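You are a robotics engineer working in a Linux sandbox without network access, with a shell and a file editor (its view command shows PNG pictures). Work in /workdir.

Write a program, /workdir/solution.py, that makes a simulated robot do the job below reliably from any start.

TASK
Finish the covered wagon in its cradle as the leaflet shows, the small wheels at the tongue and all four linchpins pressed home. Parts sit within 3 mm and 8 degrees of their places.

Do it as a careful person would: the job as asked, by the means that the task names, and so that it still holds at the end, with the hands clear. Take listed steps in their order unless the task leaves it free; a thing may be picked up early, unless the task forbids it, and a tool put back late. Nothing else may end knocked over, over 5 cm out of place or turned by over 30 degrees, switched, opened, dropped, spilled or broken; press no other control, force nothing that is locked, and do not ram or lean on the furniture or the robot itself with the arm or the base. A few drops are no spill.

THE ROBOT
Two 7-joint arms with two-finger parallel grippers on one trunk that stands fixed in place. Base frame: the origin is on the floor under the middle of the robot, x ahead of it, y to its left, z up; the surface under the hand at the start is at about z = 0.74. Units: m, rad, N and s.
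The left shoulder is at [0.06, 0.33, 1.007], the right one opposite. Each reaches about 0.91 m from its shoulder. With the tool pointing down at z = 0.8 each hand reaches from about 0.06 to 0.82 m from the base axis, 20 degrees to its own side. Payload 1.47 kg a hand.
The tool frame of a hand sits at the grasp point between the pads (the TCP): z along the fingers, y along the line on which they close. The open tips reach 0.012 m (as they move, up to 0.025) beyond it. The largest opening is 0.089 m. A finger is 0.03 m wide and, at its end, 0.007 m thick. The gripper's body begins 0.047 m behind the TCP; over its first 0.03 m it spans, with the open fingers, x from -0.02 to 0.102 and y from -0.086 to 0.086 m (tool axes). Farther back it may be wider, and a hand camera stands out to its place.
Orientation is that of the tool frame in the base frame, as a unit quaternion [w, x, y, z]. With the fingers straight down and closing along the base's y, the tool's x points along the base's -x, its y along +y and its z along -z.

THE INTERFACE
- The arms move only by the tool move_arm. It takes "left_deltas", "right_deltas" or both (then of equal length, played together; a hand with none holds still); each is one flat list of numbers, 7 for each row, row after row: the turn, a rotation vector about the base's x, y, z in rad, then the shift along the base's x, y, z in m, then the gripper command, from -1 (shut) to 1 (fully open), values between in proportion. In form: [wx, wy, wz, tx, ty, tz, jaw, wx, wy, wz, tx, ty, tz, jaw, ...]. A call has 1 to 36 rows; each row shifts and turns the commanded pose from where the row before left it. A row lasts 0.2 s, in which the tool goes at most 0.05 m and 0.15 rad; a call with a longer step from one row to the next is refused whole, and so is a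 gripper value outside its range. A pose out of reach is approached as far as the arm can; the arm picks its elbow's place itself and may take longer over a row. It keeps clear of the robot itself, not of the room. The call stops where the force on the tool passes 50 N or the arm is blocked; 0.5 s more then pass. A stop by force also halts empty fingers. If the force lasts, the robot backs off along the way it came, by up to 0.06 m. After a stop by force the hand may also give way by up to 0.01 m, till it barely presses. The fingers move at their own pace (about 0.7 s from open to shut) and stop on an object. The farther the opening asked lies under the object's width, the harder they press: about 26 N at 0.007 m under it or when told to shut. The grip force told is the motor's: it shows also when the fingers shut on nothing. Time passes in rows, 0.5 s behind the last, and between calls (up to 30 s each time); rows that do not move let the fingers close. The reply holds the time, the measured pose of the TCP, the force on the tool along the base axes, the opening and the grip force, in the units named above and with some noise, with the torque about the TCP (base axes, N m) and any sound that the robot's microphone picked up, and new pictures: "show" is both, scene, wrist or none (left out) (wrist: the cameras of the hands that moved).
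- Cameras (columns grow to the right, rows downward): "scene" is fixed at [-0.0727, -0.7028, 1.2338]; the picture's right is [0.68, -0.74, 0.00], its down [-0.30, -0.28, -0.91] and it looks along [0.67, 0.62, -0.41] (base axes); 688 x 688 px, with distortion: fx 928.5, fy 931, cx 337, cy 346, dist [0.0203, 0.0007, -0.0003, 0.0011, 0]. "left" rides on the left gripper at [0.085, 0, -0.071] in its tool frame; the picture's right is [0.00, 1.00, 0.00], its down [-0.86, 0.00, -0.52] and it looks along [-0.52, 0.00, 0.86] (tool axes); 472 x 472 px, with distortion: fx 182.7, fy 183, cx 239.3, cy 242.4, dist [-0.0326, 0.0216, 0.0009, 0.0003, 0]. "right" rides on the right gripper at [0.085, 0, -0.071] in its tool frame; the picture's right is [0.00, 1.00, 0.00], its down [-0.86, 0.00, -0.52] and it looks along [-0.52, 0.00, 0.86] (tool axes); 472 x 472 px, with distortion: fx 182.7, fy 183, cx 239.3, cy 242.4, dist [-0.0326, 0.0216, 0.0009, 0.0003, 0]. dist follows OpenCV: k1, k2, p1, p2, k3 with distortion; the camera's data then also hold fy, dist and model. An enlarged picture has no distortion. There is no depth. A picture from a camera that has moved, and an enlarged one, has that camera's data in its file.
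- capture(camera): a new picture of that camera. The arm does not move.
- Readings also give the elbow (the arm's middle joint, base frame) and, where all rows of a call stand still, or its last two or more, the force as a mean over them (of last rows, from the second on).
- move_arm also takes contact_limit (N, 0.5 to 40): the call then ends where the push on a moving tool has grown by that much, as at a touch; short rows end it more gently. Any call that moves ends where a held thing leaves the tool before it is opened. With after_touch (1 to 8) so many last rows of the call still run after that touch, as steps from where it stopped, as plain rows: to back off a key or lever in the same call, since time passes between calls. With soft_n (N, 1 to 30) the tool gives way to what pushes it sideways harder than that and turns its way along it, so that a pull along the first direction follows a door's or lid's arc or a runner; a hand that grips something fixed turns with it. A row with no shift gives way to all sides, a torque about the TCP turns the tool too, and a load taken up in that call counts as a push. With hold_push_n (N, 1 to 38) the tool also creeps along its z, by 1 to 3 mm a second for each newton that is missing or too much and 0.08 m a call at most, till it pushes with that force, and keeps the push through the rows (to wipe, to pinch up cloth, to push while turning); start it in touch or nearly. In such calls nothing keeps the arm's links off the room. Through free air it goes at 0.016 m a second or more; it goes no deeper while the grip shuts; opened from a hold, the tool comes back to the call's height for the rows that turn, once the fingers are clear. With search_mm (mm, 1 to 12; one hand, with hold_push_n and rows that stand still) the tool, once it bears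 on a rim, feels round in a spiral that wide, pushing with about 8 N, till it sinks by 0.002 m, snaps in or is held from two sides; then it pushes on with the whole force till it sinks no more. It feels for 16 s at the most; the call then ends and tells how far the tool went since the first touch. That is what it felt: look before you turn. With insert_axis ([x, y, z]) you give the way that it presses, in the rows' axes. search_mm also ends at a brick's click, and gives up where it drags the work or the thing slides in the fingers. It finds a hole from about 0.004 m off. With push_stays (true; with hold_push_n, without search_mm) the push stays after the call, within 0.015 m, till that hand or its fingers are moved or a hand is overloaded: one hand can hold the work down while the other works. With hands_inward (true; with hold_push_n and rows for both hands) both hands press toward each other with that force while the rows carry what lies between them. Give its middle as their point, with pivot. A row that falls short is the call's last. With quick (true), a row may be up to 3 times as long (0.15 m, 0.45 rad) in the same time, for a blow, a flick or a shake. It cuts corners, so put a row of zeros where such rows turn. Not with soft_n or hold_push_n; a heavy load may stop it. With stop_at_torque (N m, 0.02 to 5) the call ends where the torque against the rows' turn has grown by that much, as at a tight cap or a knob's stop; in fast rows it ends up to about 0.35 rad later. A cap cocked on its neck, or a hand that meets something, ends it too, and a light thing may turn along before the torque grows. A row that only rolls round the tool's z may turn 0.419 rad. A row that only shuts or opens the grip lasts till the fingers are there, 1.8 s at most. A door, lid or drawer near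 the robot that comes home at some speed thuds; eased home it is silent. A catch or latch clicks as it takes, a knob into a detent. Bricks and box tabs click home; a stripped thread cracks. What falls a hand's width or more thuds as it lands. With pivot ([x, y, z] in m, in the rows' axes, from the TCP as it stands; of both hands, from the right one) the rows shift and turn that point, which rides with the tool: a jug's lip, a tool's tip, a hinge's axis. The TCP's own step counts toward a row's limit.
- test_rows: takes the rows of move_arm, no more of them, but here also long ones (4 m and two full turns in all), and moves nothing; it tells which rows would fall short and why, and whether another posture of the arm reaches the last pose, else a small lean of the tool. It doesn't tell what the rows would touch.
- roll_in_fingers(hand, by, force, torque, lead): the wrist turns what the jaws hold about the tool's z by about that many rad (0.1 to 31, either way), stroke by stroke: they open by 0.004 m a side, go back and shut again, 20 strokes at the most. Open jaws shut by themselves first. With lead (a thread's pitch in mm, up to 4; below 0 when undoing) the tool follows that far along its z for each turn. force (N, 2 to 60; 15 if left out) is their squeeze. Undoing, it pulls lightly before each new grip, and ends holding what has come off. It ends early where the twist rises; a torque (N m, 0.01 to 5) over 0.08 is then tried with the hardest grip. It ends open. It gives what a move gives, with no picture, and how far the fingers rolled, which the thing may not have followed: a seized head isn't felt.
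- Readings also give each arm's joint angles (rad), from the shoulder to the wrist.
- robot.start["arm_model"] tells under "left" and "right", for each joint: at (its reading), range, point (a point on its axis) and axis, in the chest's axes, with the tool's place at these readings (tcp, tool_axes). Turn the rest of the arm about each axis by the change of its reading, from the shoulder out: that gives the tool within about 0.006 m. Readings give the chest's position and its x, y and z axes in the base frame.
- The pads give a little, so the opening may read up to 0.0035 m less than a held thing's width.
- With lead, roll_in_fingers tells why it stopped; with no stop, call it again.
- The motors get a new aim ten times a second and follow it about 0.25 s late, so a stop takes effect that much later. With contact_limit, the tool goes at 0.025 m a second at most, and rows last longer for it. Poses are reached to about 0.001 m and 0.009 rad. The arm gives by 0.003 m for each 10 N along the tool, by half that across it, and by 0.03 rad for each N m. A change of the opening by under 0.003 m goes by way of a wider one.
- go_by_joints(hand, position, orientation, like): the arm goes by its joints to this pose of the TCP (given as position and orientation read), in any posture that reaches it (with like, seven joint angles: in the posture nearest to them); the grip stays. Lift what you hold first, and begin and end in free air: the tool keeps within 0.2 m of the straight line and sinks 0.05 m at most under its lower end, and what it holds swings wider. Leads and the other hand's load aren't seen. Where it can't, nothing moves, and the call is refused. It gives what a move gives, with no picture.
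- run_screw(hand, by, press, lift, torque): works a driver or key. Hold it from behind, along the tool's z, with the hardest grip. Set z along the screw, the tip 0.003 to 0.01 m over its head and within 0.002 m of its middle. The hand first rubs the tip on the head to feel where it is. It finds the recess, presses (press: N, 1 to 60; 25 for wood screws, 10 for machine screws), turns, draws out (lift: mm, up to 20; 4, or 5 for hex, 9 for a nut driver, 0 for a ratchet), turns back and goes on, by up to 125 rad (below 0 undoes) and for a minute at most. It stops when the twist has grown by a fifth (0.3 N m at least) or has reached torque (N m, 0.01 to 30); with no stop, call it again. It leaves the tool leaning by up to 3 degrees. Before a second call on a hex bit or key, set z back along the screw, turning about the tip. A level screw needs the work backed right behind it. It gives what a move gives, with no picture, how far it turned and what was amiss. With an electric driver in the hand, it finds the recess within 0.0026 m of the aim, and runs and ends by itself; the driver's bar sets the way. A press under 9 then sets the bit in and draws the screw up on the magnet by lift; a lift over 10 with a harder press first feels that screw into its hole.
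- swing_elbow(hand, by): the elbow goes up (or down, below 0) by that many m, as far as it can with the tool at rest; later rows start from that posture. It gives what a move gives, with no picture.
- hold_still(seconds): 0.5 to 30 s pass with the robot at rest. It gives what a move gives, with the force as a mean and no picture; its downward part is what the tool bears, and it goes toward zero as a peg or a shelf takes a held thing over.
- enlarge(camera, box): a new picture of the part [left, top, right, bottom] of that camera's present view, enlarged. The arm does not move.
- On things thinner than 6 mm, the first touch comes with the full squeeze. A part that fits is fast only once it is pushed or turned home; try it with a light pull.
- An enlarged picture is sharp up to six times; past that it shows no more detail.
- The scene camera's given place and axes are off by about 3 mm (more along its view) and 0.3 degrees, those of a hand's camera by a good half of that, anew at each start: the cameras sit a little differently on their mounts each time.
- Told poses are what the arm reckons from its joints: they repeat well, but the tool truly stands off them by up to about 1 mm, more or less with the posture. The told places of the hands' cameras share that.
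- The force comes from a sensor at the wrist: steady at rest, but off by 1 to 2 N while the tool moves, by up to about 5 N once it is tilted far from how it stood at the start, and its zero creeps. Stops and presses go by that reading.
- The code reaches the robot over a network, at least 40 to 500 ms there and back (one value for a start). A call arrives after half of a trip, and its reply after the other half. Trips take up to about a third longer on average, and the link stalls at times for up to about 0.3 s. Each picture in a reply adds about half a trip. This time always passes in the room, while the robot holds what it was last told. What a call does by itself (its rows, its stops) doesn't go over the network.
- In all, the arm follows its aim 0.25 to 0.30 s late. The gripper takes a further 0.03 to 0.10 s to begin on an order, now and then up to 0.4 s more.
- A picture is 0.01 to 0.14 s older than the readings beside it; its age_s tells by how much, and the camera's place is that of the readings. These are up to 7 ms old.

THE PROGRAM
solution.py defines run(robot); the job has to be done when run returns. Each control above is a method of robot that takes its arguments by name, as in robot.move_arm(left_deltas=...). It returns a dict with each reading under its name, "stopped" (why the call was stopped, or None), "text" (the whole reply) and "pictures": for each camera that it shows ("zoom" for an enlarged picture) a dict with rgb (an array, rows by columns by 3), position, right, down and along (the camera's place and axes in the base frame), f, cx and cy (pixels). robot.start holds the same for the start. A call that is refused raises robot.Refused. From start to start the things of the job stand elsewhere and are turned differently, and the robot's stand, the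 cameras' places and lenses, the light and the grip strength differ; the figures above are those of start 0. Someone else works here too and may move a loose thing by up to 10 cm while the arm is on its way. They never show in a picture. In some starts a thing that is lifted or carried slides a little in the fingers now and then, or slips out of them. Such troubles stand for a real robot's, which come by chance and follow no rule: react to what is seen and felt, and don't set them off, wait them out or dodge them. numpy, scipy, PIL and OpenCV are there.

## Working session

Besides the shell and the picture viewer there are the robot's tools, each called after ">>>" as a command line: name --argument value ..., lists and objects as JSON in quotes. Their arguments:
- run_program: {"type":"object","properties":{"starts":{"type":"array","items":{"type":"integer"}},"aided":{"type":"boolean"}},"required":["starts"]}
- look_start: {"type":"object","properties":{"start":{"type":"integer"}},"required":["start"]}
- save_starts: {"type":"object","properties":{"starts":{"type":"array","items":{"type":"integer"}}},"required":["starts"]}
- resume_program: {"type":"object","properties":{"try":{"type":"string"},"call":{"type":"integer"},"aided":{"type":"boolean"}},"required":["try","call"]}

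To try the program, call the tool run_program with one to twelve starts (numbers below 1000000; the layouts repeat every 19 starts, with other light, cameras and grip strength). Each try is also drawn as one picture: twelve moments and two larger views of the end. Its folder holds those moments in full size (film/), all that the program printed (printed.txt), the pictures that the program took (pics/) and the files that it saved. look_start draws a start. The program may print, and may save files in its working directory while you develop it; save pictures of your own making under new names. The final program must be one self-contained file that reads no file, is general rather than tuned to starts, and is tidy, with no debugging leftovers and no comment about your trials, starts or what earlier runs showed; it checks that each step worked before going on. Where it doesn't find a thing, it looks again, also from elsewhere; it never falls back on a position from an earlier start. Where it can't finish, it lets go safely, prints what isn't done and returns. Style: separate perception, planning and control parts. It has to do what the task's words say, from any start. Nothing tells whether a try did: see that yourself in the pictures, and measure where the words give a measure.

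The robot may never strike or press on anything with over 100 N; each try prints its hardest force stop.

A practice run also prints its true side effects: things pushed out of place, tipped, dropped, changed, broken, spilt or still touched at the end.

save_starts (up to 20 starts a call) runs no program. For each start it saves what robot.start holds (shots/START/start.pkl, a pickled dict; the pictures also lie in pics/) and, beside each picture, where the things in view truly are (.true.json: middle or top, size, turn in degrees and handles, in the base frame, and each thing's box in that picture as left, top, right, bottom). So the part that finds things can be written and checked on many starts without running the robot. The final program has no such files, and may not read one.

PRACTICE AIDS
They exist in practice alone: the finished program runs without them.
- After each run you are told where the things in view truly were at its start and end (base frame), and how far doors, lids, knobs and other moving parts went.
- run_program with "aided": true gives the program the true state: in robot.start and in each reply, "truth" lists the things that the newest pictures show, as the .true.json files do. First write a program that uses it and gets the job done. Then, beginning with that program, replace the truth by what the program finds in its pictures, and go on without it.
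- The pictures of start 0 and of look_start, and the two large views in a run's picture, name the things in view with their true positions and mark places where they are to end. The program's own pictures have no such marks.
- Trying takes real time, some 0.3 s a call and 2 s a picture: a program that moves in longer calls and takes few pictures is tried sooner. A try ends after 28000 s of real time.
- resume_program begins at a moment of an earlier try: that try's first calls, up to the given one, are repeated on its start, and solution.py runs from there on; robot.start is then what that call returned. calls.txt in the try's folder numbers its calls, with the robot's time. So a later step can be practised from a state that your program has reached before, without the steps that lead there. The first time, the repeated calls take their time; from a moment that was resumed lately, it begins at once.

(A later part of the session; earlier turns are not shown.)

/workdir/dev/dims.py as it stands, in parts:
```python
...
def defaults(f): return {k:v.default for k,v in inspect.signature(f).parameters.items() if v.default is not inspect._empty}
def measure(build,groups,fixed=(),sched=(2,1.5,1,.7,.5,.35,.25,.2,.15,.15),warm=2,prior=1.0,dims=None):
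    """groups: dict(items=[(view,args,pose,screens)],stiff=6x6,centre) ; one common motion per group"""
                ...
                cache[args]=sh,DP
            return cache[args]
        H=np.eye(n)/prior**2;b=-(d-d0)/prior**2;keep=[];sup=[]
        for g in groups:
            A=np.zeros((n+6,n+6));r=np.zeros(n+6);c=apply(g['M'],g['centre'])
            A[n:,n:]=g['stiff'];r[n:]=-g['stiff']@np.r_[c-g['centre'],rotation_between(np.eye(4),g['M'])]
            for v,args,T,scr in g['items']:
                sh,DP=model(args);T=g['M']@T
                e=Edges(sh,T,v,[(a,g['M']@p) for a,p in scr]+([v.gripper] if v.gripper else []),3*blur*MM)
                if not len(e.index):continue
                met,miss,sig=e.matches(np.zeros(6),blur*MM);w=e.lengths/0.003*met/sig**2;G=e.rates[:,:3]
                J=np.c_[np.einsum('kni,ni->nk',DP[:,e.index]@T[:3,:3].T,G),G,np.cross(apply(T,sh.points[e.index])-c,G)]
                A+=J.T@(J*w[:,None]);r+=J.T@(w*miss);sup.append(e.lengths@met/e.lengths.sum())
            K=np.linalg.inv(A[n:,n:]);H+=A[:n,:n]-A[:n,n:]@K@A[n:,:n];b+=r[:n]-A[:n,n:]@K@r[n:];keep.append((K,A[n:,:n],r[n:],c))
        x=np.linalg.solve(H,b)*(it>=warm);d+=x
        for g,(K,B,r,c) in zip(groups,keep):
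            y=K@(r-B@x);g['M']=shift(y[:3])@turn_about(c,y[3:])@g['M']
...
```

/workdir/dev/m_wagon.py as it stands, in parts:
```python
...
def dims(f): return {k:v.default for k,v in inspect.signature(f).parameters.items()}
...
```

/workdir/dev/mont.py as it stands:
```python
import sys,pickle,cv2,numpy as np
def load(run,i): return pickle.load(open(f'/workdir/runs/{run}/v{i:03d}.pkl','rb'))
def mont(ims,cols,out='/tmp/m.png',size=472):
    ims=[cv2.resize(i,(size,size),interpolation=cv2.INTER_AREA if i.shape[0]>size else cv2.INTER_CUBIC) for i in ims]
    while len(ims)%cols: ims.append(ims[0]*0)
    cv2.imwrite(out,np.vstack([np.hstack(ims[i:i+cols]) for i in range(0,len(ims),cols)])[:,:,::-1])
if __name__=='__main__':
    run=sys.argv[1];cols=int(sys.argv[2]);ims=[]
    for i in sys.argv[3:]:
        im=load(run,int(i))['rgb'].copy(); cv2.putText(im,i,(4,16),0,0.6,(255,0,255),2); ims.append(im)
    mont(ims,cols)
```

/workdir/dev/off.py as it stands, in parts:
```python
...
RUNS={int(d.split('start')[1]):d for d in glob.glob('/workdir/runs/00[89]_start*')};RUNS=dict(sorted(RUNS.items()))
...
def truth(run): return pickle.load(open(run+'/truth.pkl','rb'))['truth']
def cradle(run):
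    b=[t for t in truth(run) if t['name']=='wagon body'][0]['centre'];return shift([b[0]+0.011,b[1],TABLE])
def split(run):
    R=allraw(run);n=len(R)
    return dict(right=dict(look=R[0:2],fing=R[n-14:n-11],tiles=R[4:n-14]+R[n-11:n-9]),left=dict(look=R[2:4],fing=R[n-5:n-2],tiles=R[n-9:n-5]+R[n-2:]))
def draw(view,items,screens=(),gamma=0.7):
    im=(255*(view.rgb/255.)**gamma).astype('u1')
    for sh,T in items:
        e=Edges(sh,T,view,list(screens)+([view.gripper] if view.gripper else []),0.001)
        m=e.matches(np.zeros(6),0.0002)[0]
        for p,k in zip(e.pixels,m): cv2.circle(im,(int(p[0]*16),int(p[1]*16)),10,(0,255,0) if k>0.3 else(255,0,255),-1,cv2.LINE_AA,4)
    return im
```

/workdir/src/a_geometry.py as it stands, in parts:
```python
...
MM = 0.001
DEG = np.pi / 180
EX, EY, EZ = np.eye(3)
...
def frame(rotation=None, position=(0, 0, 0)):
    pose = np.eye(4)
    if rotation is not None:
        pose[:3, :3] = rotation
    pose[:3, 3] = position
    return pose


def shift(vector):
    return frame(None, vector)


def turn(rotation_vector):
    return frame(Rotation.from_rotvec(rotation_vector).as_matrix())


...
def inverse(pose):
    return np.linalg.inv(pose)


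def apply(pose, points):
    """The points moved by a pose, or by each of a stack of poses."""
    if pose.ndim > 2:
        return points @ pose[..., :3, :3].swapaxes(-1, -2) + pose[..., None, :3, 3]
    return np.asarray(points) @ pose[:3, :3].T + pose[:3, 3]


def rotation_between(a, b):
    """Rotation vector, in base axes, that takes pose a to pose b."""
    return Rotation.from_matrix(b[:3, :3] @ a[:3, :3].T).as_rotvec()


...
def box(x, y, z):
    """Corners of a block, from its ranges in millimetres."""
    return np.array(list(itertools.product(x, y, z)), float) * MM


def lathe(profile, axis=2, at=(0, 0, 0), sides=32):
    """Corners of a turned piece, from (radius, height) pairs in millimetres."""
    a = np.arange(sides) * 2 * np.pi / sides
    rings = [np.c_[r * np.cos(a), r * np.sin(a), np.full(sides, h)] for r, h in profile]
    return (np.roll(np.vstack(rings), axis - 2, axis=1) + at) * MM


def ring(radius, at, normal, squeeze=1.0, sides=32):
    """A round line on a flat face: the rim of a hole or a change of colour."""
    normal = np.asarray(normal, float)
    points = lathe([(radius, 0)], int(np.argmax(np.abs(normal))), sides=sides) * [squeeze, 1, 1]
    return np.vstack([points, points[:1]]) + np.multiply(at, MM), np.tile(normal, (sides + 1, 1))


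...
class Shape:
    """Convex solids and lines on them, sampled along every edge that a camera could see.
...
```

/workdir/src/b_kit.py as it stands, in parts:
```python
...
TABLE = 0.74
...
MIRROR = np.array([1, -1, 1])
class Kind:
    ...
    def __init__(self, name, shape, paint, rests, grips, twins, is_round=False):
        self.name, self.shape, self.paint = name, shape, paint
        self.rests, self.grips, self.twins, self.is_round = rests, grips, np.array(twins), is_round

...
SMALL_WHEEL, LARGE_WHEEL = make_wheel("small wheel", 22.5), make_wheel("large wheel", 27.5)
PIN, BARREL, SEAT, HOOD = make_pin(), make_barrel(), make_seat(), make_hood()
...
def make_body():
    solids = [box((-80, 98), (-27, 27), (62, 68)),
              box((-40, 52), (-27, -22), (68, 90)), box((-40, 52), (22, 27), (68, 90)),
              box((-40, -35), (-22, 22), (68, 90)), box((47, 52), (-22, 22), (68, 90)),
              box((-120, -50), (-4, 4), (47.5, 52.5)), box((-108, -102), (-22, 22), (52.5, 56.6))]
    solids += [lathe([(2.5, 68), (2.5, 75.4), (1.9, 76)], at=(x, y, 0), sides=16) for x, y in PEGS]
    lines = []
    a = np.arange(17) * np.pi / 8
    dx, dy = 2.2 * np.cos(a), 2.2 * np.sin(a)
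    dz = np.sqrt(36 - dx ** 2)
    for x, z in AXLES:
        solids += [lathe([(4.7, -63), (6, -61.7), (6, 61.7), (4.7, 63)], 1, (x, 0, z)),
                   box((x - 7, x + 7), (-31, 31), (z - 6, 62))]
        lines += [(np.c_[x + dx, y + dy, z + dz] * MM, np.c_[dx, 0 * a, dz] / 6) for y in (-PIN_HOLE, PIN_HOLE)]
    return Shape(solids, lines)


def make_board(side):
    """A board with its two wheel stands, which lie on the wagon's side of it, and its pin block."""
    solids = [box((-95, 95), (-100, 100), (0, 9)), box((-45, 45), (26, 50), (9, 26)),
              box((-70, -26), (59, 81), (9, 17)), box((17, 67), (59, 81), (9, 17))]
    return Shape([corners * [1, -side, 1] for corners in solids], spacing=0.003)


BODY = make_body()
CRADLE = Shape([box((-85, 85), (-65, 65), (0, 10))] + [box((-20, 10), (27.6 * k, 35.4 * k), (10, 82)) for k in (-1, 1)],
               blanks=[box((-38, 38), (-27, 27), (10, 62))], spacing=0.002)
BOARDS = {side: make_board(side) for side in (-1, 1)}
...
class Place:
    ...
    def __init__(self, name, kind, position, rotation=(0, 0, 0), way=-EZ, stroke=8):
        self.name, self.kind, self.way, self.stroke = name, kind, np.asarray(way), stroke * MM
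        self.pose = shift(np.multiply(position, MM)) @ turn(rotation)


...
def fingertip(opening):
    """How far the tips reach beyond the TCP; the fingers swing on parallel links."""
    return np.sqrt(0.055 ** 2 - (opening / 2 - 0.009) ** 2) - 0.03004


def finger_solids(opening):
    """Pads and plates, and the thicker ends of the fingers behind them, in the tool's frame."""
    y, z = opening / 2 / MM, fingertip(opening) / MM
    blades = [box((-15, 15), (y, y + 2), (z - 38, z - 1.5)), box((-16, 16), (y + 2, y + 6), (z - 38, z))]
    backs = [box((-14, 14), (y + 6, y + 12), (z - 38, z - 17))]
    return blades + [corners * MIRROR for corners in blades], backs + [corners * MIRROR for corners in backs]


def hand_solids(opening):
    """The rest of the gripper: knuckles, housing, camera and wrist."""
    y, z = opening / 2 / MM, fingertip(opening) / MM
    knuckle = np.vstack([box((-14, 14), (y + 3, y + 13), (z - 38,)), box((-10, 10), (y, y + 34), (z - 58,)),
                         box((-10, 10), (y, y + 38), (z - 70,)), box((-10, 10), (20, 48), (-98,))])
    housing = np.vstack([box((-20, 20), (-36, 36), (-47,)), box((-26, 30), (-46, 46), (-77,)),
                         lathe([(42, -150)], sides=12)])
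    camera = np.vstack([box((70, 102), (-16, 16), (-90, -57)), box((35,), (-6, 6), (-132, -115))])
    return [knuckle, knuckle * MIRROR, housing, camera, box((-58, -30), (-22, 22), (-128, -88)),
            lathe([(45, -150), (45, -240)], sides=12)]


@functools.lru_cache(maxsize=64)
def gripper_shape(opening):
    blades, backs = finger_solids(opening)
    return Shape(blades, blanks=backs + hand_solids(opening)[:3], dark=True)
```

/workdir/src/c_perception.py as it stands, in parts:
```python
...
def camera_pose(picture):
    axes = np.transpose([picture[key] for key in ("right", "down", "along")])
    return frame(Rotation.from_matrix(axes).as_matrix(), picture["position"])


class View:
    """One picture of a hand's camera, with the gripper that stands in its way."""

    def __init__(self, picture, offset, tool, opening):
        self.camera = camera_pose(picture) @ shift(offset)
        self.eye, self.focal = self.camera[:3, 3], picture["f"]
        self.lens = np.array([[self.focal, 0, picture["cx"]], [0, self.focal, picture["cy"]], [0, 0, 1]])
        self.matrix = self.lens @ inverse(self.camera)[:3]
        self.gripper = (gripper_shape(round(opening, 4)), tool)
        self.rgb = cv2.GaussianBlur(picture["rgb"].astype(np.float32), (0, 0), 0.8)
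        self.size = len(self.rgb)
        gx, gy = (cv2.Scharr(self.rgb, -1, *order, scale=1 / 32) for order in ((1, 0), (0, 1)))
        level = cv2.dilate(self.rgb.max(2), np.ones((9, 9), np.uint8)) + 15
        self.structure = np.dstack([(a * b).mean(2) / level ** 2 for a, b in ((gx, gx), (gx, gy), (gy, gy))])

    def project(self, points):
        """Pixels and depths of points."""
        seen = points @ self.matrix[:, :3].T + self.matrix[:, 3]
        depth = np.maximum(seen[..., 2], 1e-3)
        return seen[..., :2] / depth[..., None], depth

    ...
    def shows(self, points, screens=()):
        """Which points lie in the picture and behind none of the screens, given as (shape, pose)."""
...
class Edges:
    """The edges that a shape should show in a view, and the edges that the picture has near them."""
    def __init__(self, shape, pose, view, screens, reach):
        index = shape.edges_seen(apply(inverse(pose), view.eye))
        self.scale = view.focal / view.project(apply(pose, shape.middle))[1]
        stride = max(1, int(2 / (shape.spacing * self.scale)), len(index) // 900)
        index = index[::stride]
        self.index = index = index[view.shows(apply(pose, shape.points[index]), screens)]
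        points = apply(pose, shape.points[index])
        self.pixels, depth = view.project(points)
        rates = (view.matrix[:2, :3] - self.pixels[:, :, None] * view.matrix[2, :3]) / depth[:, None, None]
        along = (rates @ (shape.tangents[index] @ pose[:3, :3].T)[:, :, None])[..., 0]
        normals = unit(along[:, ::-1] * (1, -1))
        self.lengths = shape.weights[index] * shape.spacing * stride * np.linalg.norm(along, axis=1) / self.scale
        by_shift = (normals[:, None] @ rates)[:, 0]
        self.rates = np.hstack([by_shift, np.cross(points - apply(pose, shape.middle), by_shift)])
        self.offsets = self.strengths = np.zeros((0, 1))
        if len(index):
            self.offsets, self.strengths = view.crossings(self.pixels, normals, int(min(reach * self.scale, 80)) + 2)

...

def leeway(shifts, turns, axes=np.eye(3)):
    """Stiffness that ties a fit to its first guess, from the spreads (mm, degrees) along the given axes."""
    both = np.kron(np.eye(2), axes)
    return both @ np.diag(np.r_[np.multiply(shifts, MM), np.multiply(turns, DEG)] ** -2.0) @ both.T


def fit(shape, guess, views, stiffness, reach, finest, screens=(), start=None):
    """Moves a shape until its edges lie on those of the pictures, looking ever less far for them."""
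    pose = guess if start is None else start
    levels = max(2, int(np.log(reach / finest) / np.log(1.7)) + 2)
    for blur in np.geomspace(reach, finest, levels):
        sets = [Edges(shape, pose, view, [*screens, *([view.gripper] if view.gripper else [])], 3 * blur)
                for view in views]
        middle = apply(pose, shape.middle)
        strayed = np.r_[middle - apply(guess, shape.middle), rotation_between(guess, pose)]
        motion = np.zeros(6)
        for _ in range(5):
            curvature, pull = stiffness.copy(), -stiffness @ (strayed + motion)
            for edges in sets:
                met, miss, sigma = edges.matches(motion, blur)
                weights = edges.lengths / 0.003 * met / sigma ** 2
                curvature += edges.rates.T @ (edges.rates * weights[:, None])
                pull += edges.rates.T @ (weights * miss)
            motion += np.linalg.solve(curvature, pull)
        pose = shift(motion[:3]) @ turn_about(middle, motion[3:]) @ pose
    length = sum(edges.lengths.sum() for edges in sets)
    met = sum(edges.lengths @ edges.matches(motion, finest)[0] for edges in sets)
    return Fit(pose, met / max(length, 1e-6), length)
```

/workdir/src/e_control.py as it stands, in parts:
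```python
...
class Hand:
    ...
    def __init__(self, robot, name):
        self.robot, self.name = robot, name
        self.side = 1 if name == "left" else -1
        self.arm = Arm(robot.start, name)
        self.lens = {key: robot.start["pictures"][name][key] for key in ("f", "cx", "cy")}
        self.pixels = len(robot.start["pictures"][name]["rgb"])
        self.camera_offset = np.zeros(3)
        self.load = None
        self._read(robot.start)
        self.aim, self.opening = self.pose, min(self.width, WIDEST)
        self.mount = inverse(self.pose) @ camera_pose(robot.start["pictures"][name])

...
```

View /tmp/m.png

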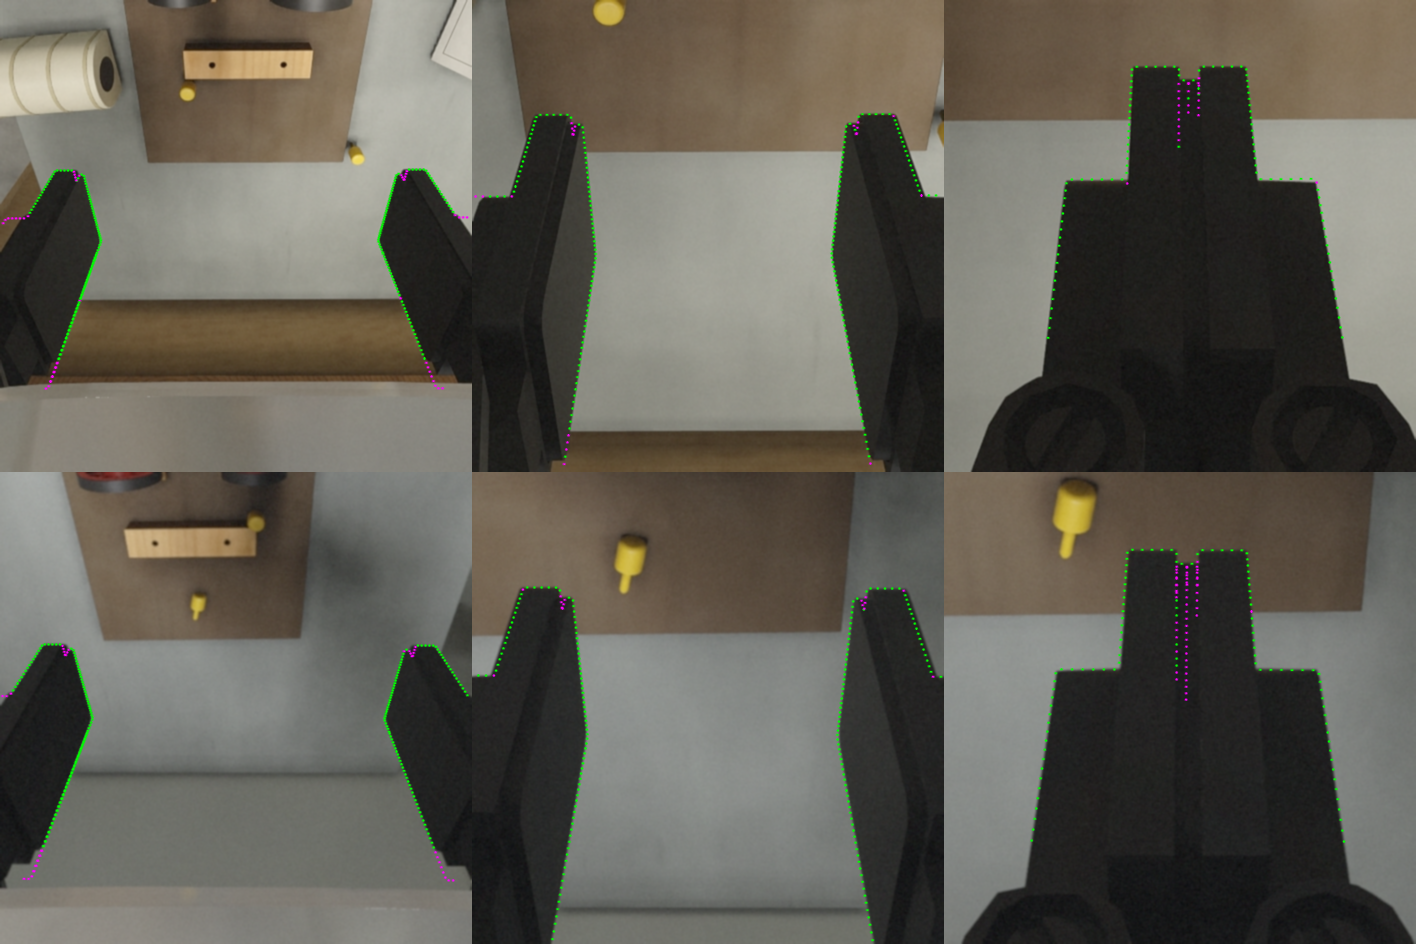

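```bash
cd /workdir; python3 - <<'E'
s=open('/workdir/src/b_kit.py').read()
a=s.index('def finger_solids');b=s.index('def hand_solids')
s=s[:a]+'''def finger_solids(opening):
    """The blades of the fingers, and their thicker ends behind them, in the tool's frame."""
    y, z = opening / 2 / MM, fingertip(opening) / MM
    solids = [box((-16, 16), (y, y + 6.2), (z - 38, z)), box((-16, 16), (y + 6, y + 11.7), (z - 38, z - 19))]
    return solids + [corners * MIRROR for corners in solids]


'''+s[b:]
a=s.index('def gripper_shape')
s=s[:a]+'''def gripper_shape(opening):
    """The fingers as the hand's camera sees them, past their rounded corners."""
    y, z = opening / 2 / MM, fingertip(opening) / MM
    finger = [box((-14.6, 13.2), (y, y + 1.1), (z - 33, z - 1.4)), box((-17, 17), (y + 1.1, y + 6), (z - 38, z - 4.1))]
    back = box((-16, 16), (y + 6, y + 11.7), (z - 40, z - 20.3))
    return Shape(finger + [corners * MIRROR for corners in finger],
                 blanks=[back, back * MIRROR] + hand_solids(opening)[:3], dark=True)
'''
open('/workdir/src/b_kit.py','w').write(s)
s=open('/workdir/src/d_planning.py').read()
s=s.replace('''    blades, backs = finger_solids(opening)
    fingers = Shape([np.vstack(blades[:2]), np.vstack(blades[2:])] + backs, spacing=0.003)
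''','''    fingers = Shape(finger_solids(opening), spacing=0.003)
''')
open('/workdir/src/d_planning.py','w').write(s)
s=open('/workdir/src/c_perception.py').read()
s=s.replace("def __init__(self, picture, offset, tool, opening):\n        self.camera = camera_pose(picture) @ shift(offset)","def __init__(self, picture, correction, tool, opening):\n        self.camera = camera_pose(picture) @ correction")
s=s.replace('''def leeway(shifts, turns, axes=np.eye(3)):
    """Stiffness that ties a fit to its first guess, from the spreads (mm, degrees) along the given axes."""
    both = np.kron(np.eye(2), axes)
    return both @ np.diag(np.r_[np.multiply(shifts, MM), np.multiply(turns, DEG)] ** -2.0) @ both.T
''','''def leeway(shifts, turns, axes=np.eye(3), pivot=(0, 0, 0)):
    """Stiffness that ties a fit to its first guess.

    The spreads (mm, degrees) hold along the given axes, for a pivot at this offset from the shape's middle.
    """
    spreads = np.r_[np.ones(3) * shifts * MM, np.ones(3) * turns * DEG]
    lever = np.block([[axes.T, axes.T @ np.cross(pivot, np.eye(3))], [np.zeros((3, 3)), axes.T]])
    return lever.T @ np.diag(spreads ** -2.0) @ lever
''')
s=s.replace('''        sets = [Edges(shape, pose, view, [*screens, *([view.gripper] if view.gripper else [])], 3 * blur)
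                for view in views]
''','''        sets = [Edges(shape, pose, view, screens, 3 * blur) for view in views]
''')
s=s.replace('''        self.index = index = index[view.shows(''','''        if shape is not view.gripper[0]:
            screens = [*screens, view.gripper]
        self.index = index = index[view.shows(''')
s+='''

def camera_correction(view):
    """How the camera truly sits on its mount, from an uncorrected view of the open fingers; and the fit."""
    shape, tool = view.gripper
    found = fit(shape, tool, [view], leeway(2, 0.15, pivot=view.eye - apply(tool, shape.middle)), 0.003, 0.0001)
    return inverse(view.camera) @ tool @ inverse(found.pose) @ view.camera, found
'''
open('/workdir/src/c_perception.py','w').write(s)
s=open('/workdir/src/e_control.py').read()
s=s.replace("self.camera_offset = np.zeros(3)","self.correction = np.eye(4)").replace("self.camera_offset","self.correction")
open('/workdir/src/e_control.py','w').write(s)
s=open('/workdir/dev/off.py').read()
s=s.replace("list(screens)+([view.gripper] if view.gripper else [])","screens")
s+='''
def mk(r,cor=np.eye(4)): return View(r['picture'],cor,r['tool'],r['opening'])
def views(run):
    out={}
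    for h,d in split(run).items():
        cor=camera_correction(mk(d['fing'][0]))[0];out[h]={k:[mk(r,cor) for r in v] for k,v in d.items()}
    return out
'''
open('/workdir/dev/off.py','w').write(s)
s=open('/workdir/dev/dims.py').read()
s=s.replace("+([v.gripper] if v.gripper else [])","")
open('/workdir/dev/dims.py','w').write(s)
E
python3 -c "
import numpy as np
p=np.array([1.,2,3]);w=np.array([.3,-.1,.2]);print(np.cross(p,np.eye(3))@w,np.cross(w,p))"
cat > dev/t_wag.py <<'E'
from dims import *
def body(xf=-80,xr=98,hw=27,zd=68,zu=62,bf=-40,br=52,bw=27,zb=90,iw=22,if_=-35,ir=47,af=-50,ar=45,zf=45,zr=50,ra=6,end=63,yh=53.6,rh=2.2,ow=31,oh=7,pf=-63,pr=82,py=14,rp=2.5,zp=76,t0=-120,tw=4,tz=52.5,c0=-108,c1=-102,cy=22,cz=56.6):
    s=[box((xf,xr),(-hw,hw),(zu,zd)),box((bf,br),(-bw,-iw),(zd,zb)),box((bf,br),(iw,bw),(zd,zb)),box((bf,if_),(-iw,iw),(zd,zb)),box((ir,br),(-iw,iw),(zd,zb)),box((t0,-50),(-tw,tw),(tz-5,tz)),box((c0,c1),(-cy,cy),(tz,cz))];l=[]
    s+=[lathe([(rp,zd),(rp,zp-.6),(rp-.6,zp)],at=(x,y,0),sides=16) for x in(pf,pr) for y in(-py,py)]
    a=np.arange(17)*np.pi/8;dx,dy=rh*np.cos(a),rh*np.sin(a);dz=np.sqrt(ra**2-dx**2)
    for x,z in((af,zf),(ar,zr)):
        s+=[lathe([(ra-1.3,-end),(ra,1.3-end),(ra,end-1.3),(ra-1.3,end)],1,(x,0,z)),box((x-oh,x+oh),(-ow,ow),(z-6,zu))]
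        l+=[(np.c_[x+dx,y+dy,z+dz]*MM,np.c_[dx,0*a,dz]/ra) for y in(-yh,yh)]
    return Shape(s,l,spacing=0.00103)
if __name__=='__main__':
  G=[];R=[];dd=[]
  for s,run in RUNS.items():
    C=cradle(run);sp=split(run)
    for h,d in views(run).items():
        cs=[camera_correction(mk(r)) for r in sp[h]['fing']];v=mk(sp[h]['fing'][0]);tipp=apply(inverse(v.camera)@v.gripper[1],[0,0,0.02])
        dd.append([np.r_[(apply(c[0],tipp)-apply(cs[0][0],tipp))*1000,c[1].support] for c in cs])
        v=d['look'][1];G.append(dict(items=[(v,(),C,[(CRADLE,C)])],stiff=leeway(0.8,0.15),centre=apply(C,[0,0,0.07])))
  print(np.mean(dd,0),np.std(dd,0),sep='\n')
  D=measure(body,G,sched=(2,1.5,1,.7,.5,.35,.25,.2,.15,.15),prior=0.5)
  O=np.array([np.r_[(apply(g['M'],g['centre'])-g['centre'])*1000,rotation_between(np.eye(4),g['M'])/DEG] for g in G]);print(O[::2].mean(0),O[::2].std(0));print(O[1::2].mean(0),O[1::2].std(0))
E
cd dev; time python3 t_wag.py
```

```text
[-0.7 -0.7  0.7] [-0.7 -0.7  0.7]
[[ 0.    0.    0.    0.81]
 [-0.06  0.01  0.41  0.68]
 [-0.25 -0.22 -0.39  0.45]]
[[0.   0.   0.   0.02]
 [0.06 0.12 0.58 0.02]
 [0.91 0.16 1.13 0.11]]
xf=-79.92, xr=97.62, hw=26.95, zd=67.88, zu=61.98, bf=-39.85, br=51.73, bw=26.95, zb=89.63, iw=21.66, if_=-34.98, ir=47.10, af=-50.01, ar=45.10, zf=45.07, zr=49.72, ra=5.99, end=62.74, yh=53.50, rh=2.05, ow=31.02, oh=7.36, pf=-63.03, pr=82.06, py=14.01, rp=2.32, zp=75.66?, t0=-119.82, tw=3.80, tz=51.89, c0=-107.80, c1=-102.28, cy=21.77, cz=56.77 support 0.577
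[-0.07 -1.03 -0.28 -0.08 -0.07  0.03] [1.1  0.97 0.58 0.1  0.09 0.15]
[ 0.06 -0.07  0.03  0.01 -0.05 -0.08] [0.83 0.74 0.78 0.08 0.08 0.09]
real	0m24.264s
user	0m27.794s
sys	0m0.391s
```

```bash
cd /workdir/dev; cat > t_board.py <<'E'
from dims import *
def board(side,X=95,Y0=100,Y1=100,T=9,b0=-45,b1=45,by0=2,by1=22,bz=26,s0=-70,s1=-26,l0=17,l1=67,w0=59,w1=81,wz=17,g=4.5,hx=28,hy=12,hr=2.3):
    s=[box((-X,X),(-Y0,Y1),(0,T)),box((b0,b1),(by0,by1),(T,bz))]+[box(x,y,(T,wz)) for x in((s0,s1),(l0,l1)) for y in((w0,70-g),(70+g,w1))]
    return Shape([c*[1,-side,1] for c in s],[ring(hr,(k*hx,-side*hy,bz),EZ) for k in(-1,1)],spacing=0.00203)
G=[];ims=[]
for s,run in list(RUNS.items())[:10]:
    V=views(run)
    for t in truth(run):
        if 'board' in t['name']:
            side=1 if 'seat' in t['name'] else -1;P=shift([*t['centre'][:2],TABLE])@turn(EZ*(t['yaw']+90)*DEG)
            G.append(dict(items=[(v,(side,),P,[]) for v in V['left' if side>0 else 'right']['tiles']],stiff=leeway([.7,.7,.5],[.1,.1,.3]),centre=P[:3,3]))
d=defaults(board);d.update(eval(sys.argv[1]))
D=measure(board,G[:int(sys.argv[2])],dims=d,sched=(3,3,2,2,1.5,1.5,1,.7,.5,.5,.35,.35),prior=3,warm=1)
mont([draw(v,[(board(*a,**D),g['M']@T)]) for g in G[:1] for v,a,T,_ in g['items']],3,size=472)
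E
time python3 t_board.py "dict(by0=0,by1=22)" 3
```

```text
X=95.39, Y0=100.64, Y1=100.35, T=7.76, b0=-50.16, b1=50.19, by0=-0.20, by1=23.87, bz=25.60, s0=-72.20, s1=-24.19, l0=16.21, l1=68.85, w0=60.17, w1=80.60, wz=16.72, g=4.49, hx=28.07, hy=11.93, hr=2.27 support 0.574
real	0m9.805s
user	0m9.274s
sys	0m0.680s
```

View /tmp/m.png

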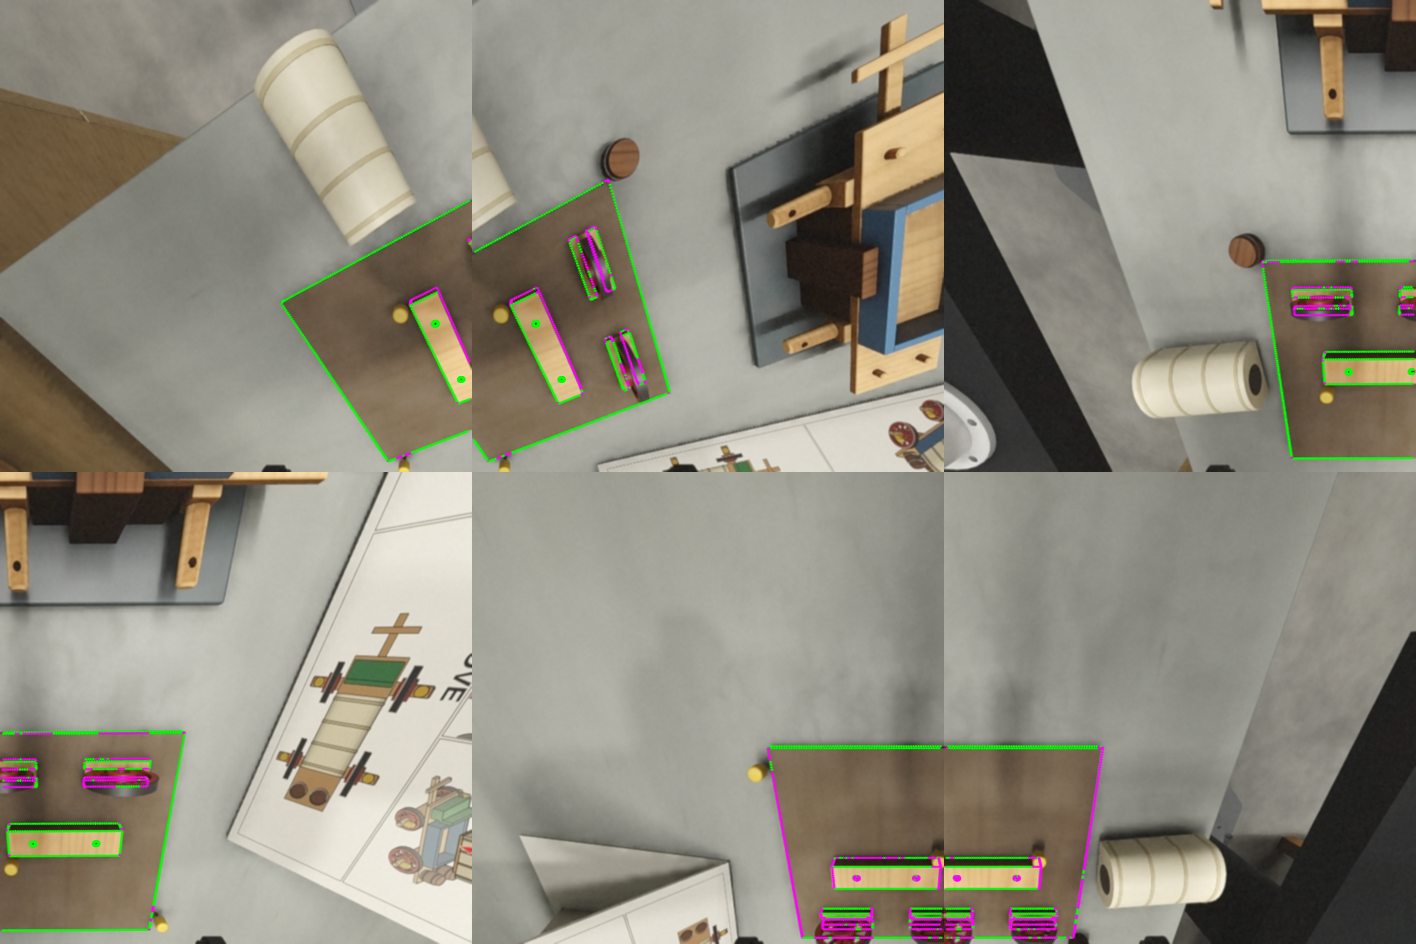

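```bash
cd /workdir; python3 - <<'E'
s=open('/workdir/src/b_kit.py').read()
a=s.index('def make_board');b=s.index('BODY = make_body')
s=s[:a]+'''def make_board(side):
    """A board with its pin block and its two wheel stands, which lie on the wagon's side of it."""
    solids = [box((-95, 95), (-100, 100), (0, 9)), box((-50, 50), (0, 24), (9, 26)),
              box((-72, -24), (60, 80), (9, 17)), box((16, 68), (60, 80), (9, 17))]
    solids = [corners * [1, -side, 1] for corners in solids]
    return Shape(solids[:2], [ring(2.3, (x, -side * 12, 26), EZ) for x in (-28, 28)], solids[2:], spacing=0.002)


'''+s[b:]
s=s.replace('''    solids = [box((-80, 98), (-27, 27), (62, 68)),
              box((-40, 52), (-27, -22), (68, 90)), box((-40, 52), (22, 27), (68, 90)),
              box((-40, -35), (-22, 22), (68, 90)), box((47, 52), (-22, 22), (68, 90)),
              box((-120, -50), (-4, 4), (47.5, 52.5)), box((-108, -102), (-22, 22), (52.5, 56.6))]
''','''    solids = [box((-79.9, 97.7), (-26.9, 26.9), (62, 67.9)),
              box((-39.9, 51.8), (-26.9, -21.8), (67.9, 89.7)), box((-39.9, 51.8), (21.8, 26.9), (67.9, 89.7)),
              box((-39.9, -35), (-21.8, 21.8), (67.9, 89.7)), box((47, 51.8), (-21.8, 21.8), (67.9, 89.7)),
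              box((-119.8, -50), (-3.8, 3.8), (47, 51.9)), box((-107.8, -102.2), (-21.8, 21.8), (51.9, 56.8))]
''')
open('/workdir/src/b_kit.py','w').write(s)
E
cd dev; cat >> off.py <<'E'
NAMES={'small wagon wheel':SMALL_WHEEL,'large wagon wheel':LARGE_WHEEL,'linchpin':PIN,'water barrel':BARREL,'wagon seat':SEAT,'wagon hood':HOOD}
def tpose(t):
    k=NAMES[t['name']];R=turn(EZ*t['yaw']*DEG)
    if 'wheel' in k.name:R=R@turn(EX*np.pi/2)
    return shift(t['centre'])@R@shift(-k.shape.middle)
def boards(run):
    return [(BOARDS[1 if 'seat' in t['name'] else -1],shift([*t['centre'][:2],TABLE])@turn(EZ*(t['yaw']+90)*DEG)) for t in truth(run) if 'board' in t['name']]
E
cat > t_col.py <<'E'
from off import *
def mask(v,solids,T,er=0):
    m=np.zeros(v.rgb.shape[:2],'u1')
    for c in solids:
        uv,d=v.project(apply(T,c))
        if d.min()>0.02:cv2.fillConvexPoly(m,cv2.convexHull(uv.round().astype('i4')),1)
    k=np.ones((2*abs(er)+1,)*2,'u1');return (cv2.erode(m,k) if er>0 else cv2.dilate(m,k))>0
S={}
for s,run in RUNS.items():
    C=cradle(run);TT=[t for t in truth(run) if t['name'] in NAMES];B=boards(run)
    if len(B)<2:continue
    for h,d in views(run).items():
        v=d['look'][0];P=apply(C,np.array([[x,y,0] for x in np.linspace(-.22,.14,30) for y in np.linspace(-.5,.5,80)]));P=P[v.shows(P,[v.gripper])];uv=v.project(P)[0].astype(int)
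        c=np.log(v.rgb[uv[:,1],uv[:,0]]+1);white=np.exp(np.median(c-c.mean(1,keepdims=True),0));print(s,h,white,end='; ')
        for v in d['tiles']:
            im=v.rgb/white;al=mask(v,BODY.solids+CRADLE.solids,C,-3)
            def add(n,m): S.setdefault(n,[]).append(im[m][::max(1,m.sum()//300)])
            for t in TT:
                k=NAMES[t['name']];al|=mask(v,k.shape.solids,tpose(t),-8 if k in(HOOD,SEAT) or t['tilt'] else -3)
                if t['tilt']==0 or 'wheel' in k.name:add(k.paint,mask(v,k.shape.solids,tpose(t),2))
            bm=0*al;wm=0*al;wd=0*al
            for sh,T in B: bm|=mask(v,sh.solids[:1],T,2);wm|=mask(v,sh.solids[1:2],T,1);wd|=mask(v,sh.solids[1:],T,-3)
            add('board',(bm>0)&~al&~(wd>0));add('wood',(wm>0)&~al)
            for sh,T in B: al|=mask(v,sh.solids,T,-3)
            add('table',mask(v,[box((-220,140),(-500,500),(0,1))],C)&~al&~mask(v,v.gripper[0].solids,v.gripper[1],-5))
ims=[]
for n,L in S.items():
    c=np.vstack(L);l=np.log(c+6);a=l[:,0]-l[:,1];b=l[:,1]-l[:,2];val=np.log(c.max(1)+6)
    for X,Y,rx,ry in((a,b,(-1.2,2),(-.6,2)),(a+b,val,(-.6,2.6),(2,5.7))):
        H=np.histogram2d(Y,X,bins=(160,160),range=(ry,rx))[0][::-1];im=cv2.applyColorMap((255*(np.log1p(H)/np.log1p(H.max()))).astype('u1'),cv2.COLORMAP_INFERNO)[:,:,::-1].copy();im=cv2.resize(im,(400,400),interpolation=0)
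        for x in np.arange(-1,2.6,.5):
            u=int((x-rx[0])/(rx[1]-rx[0])*400);cv2.line(im,(u,0),(u,400),(60,90,60),1);cv2.putText(im,f'{x:g}',(u,395),0,.4,(255,255,255))
        for y in np.arange(-.5,5.6,.5):
            u=int(400-(y-ry[0])/(ry[1]-ry[0])*400);cv2.line(im,(0,u),(400,u),(60,90,60),1);cv2.putText(im,f'{y:g}',(0,u),0,.4,(255,255,255))
        cv2.putText(im,n,(200,20),0,.7,(255,255,255));ims.append(im)
mont(ims,4,size=400)
E
python3 t_col.py
```

```text
0 right [1.03 1.03 0.94]; 0 left [0.99 1.02 0.99]; 1 right [1.02 1.02 0.96]; 1 left [1.01 1.01 0.99]; 3 right [1.08 1.03 0.9 ]; 3 left [1.06 1.03 0.92]; 4 right [1.   1.02 0.99]; 4 left [1.   1.02 0.98]; 5 right [1.11 1.   0.89]; 5 left [1.07 1.01 0.92]; 6 right [1.   1.02 0.98]; 6 left [1.02 1.02 0.96]; 7 right [1.01 1.02 0.97]; 7 left [1.1  1.01 0.9 ]; 8 right [1.05 1.03 0.93]; 8 left [1.03 1.03 0.94]; 9 right [1.03 1.02 0.95]; 9 left [0.99 1.02 0.98]; 10 right [1.03 1.01 0.96]; 10 left [1.04 1.01 0.95]; 11 right [1.02 1.03 0.95]; 11 left [1.03 1.03 0.94]; 12 right [1.05 1.03 0.93]; 12 left [1.04 1.01 0.95]; 13 right [1.05 1.03 0.93]; 13 left [1.02 1.04 0.95]; 16 right [0.96 1.02 1.02]; 16 left [0.97 1.02 1.01]; 17 right [0.96 1.02 1.02]; 17 left [1.   1.02 0.98]; 
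```

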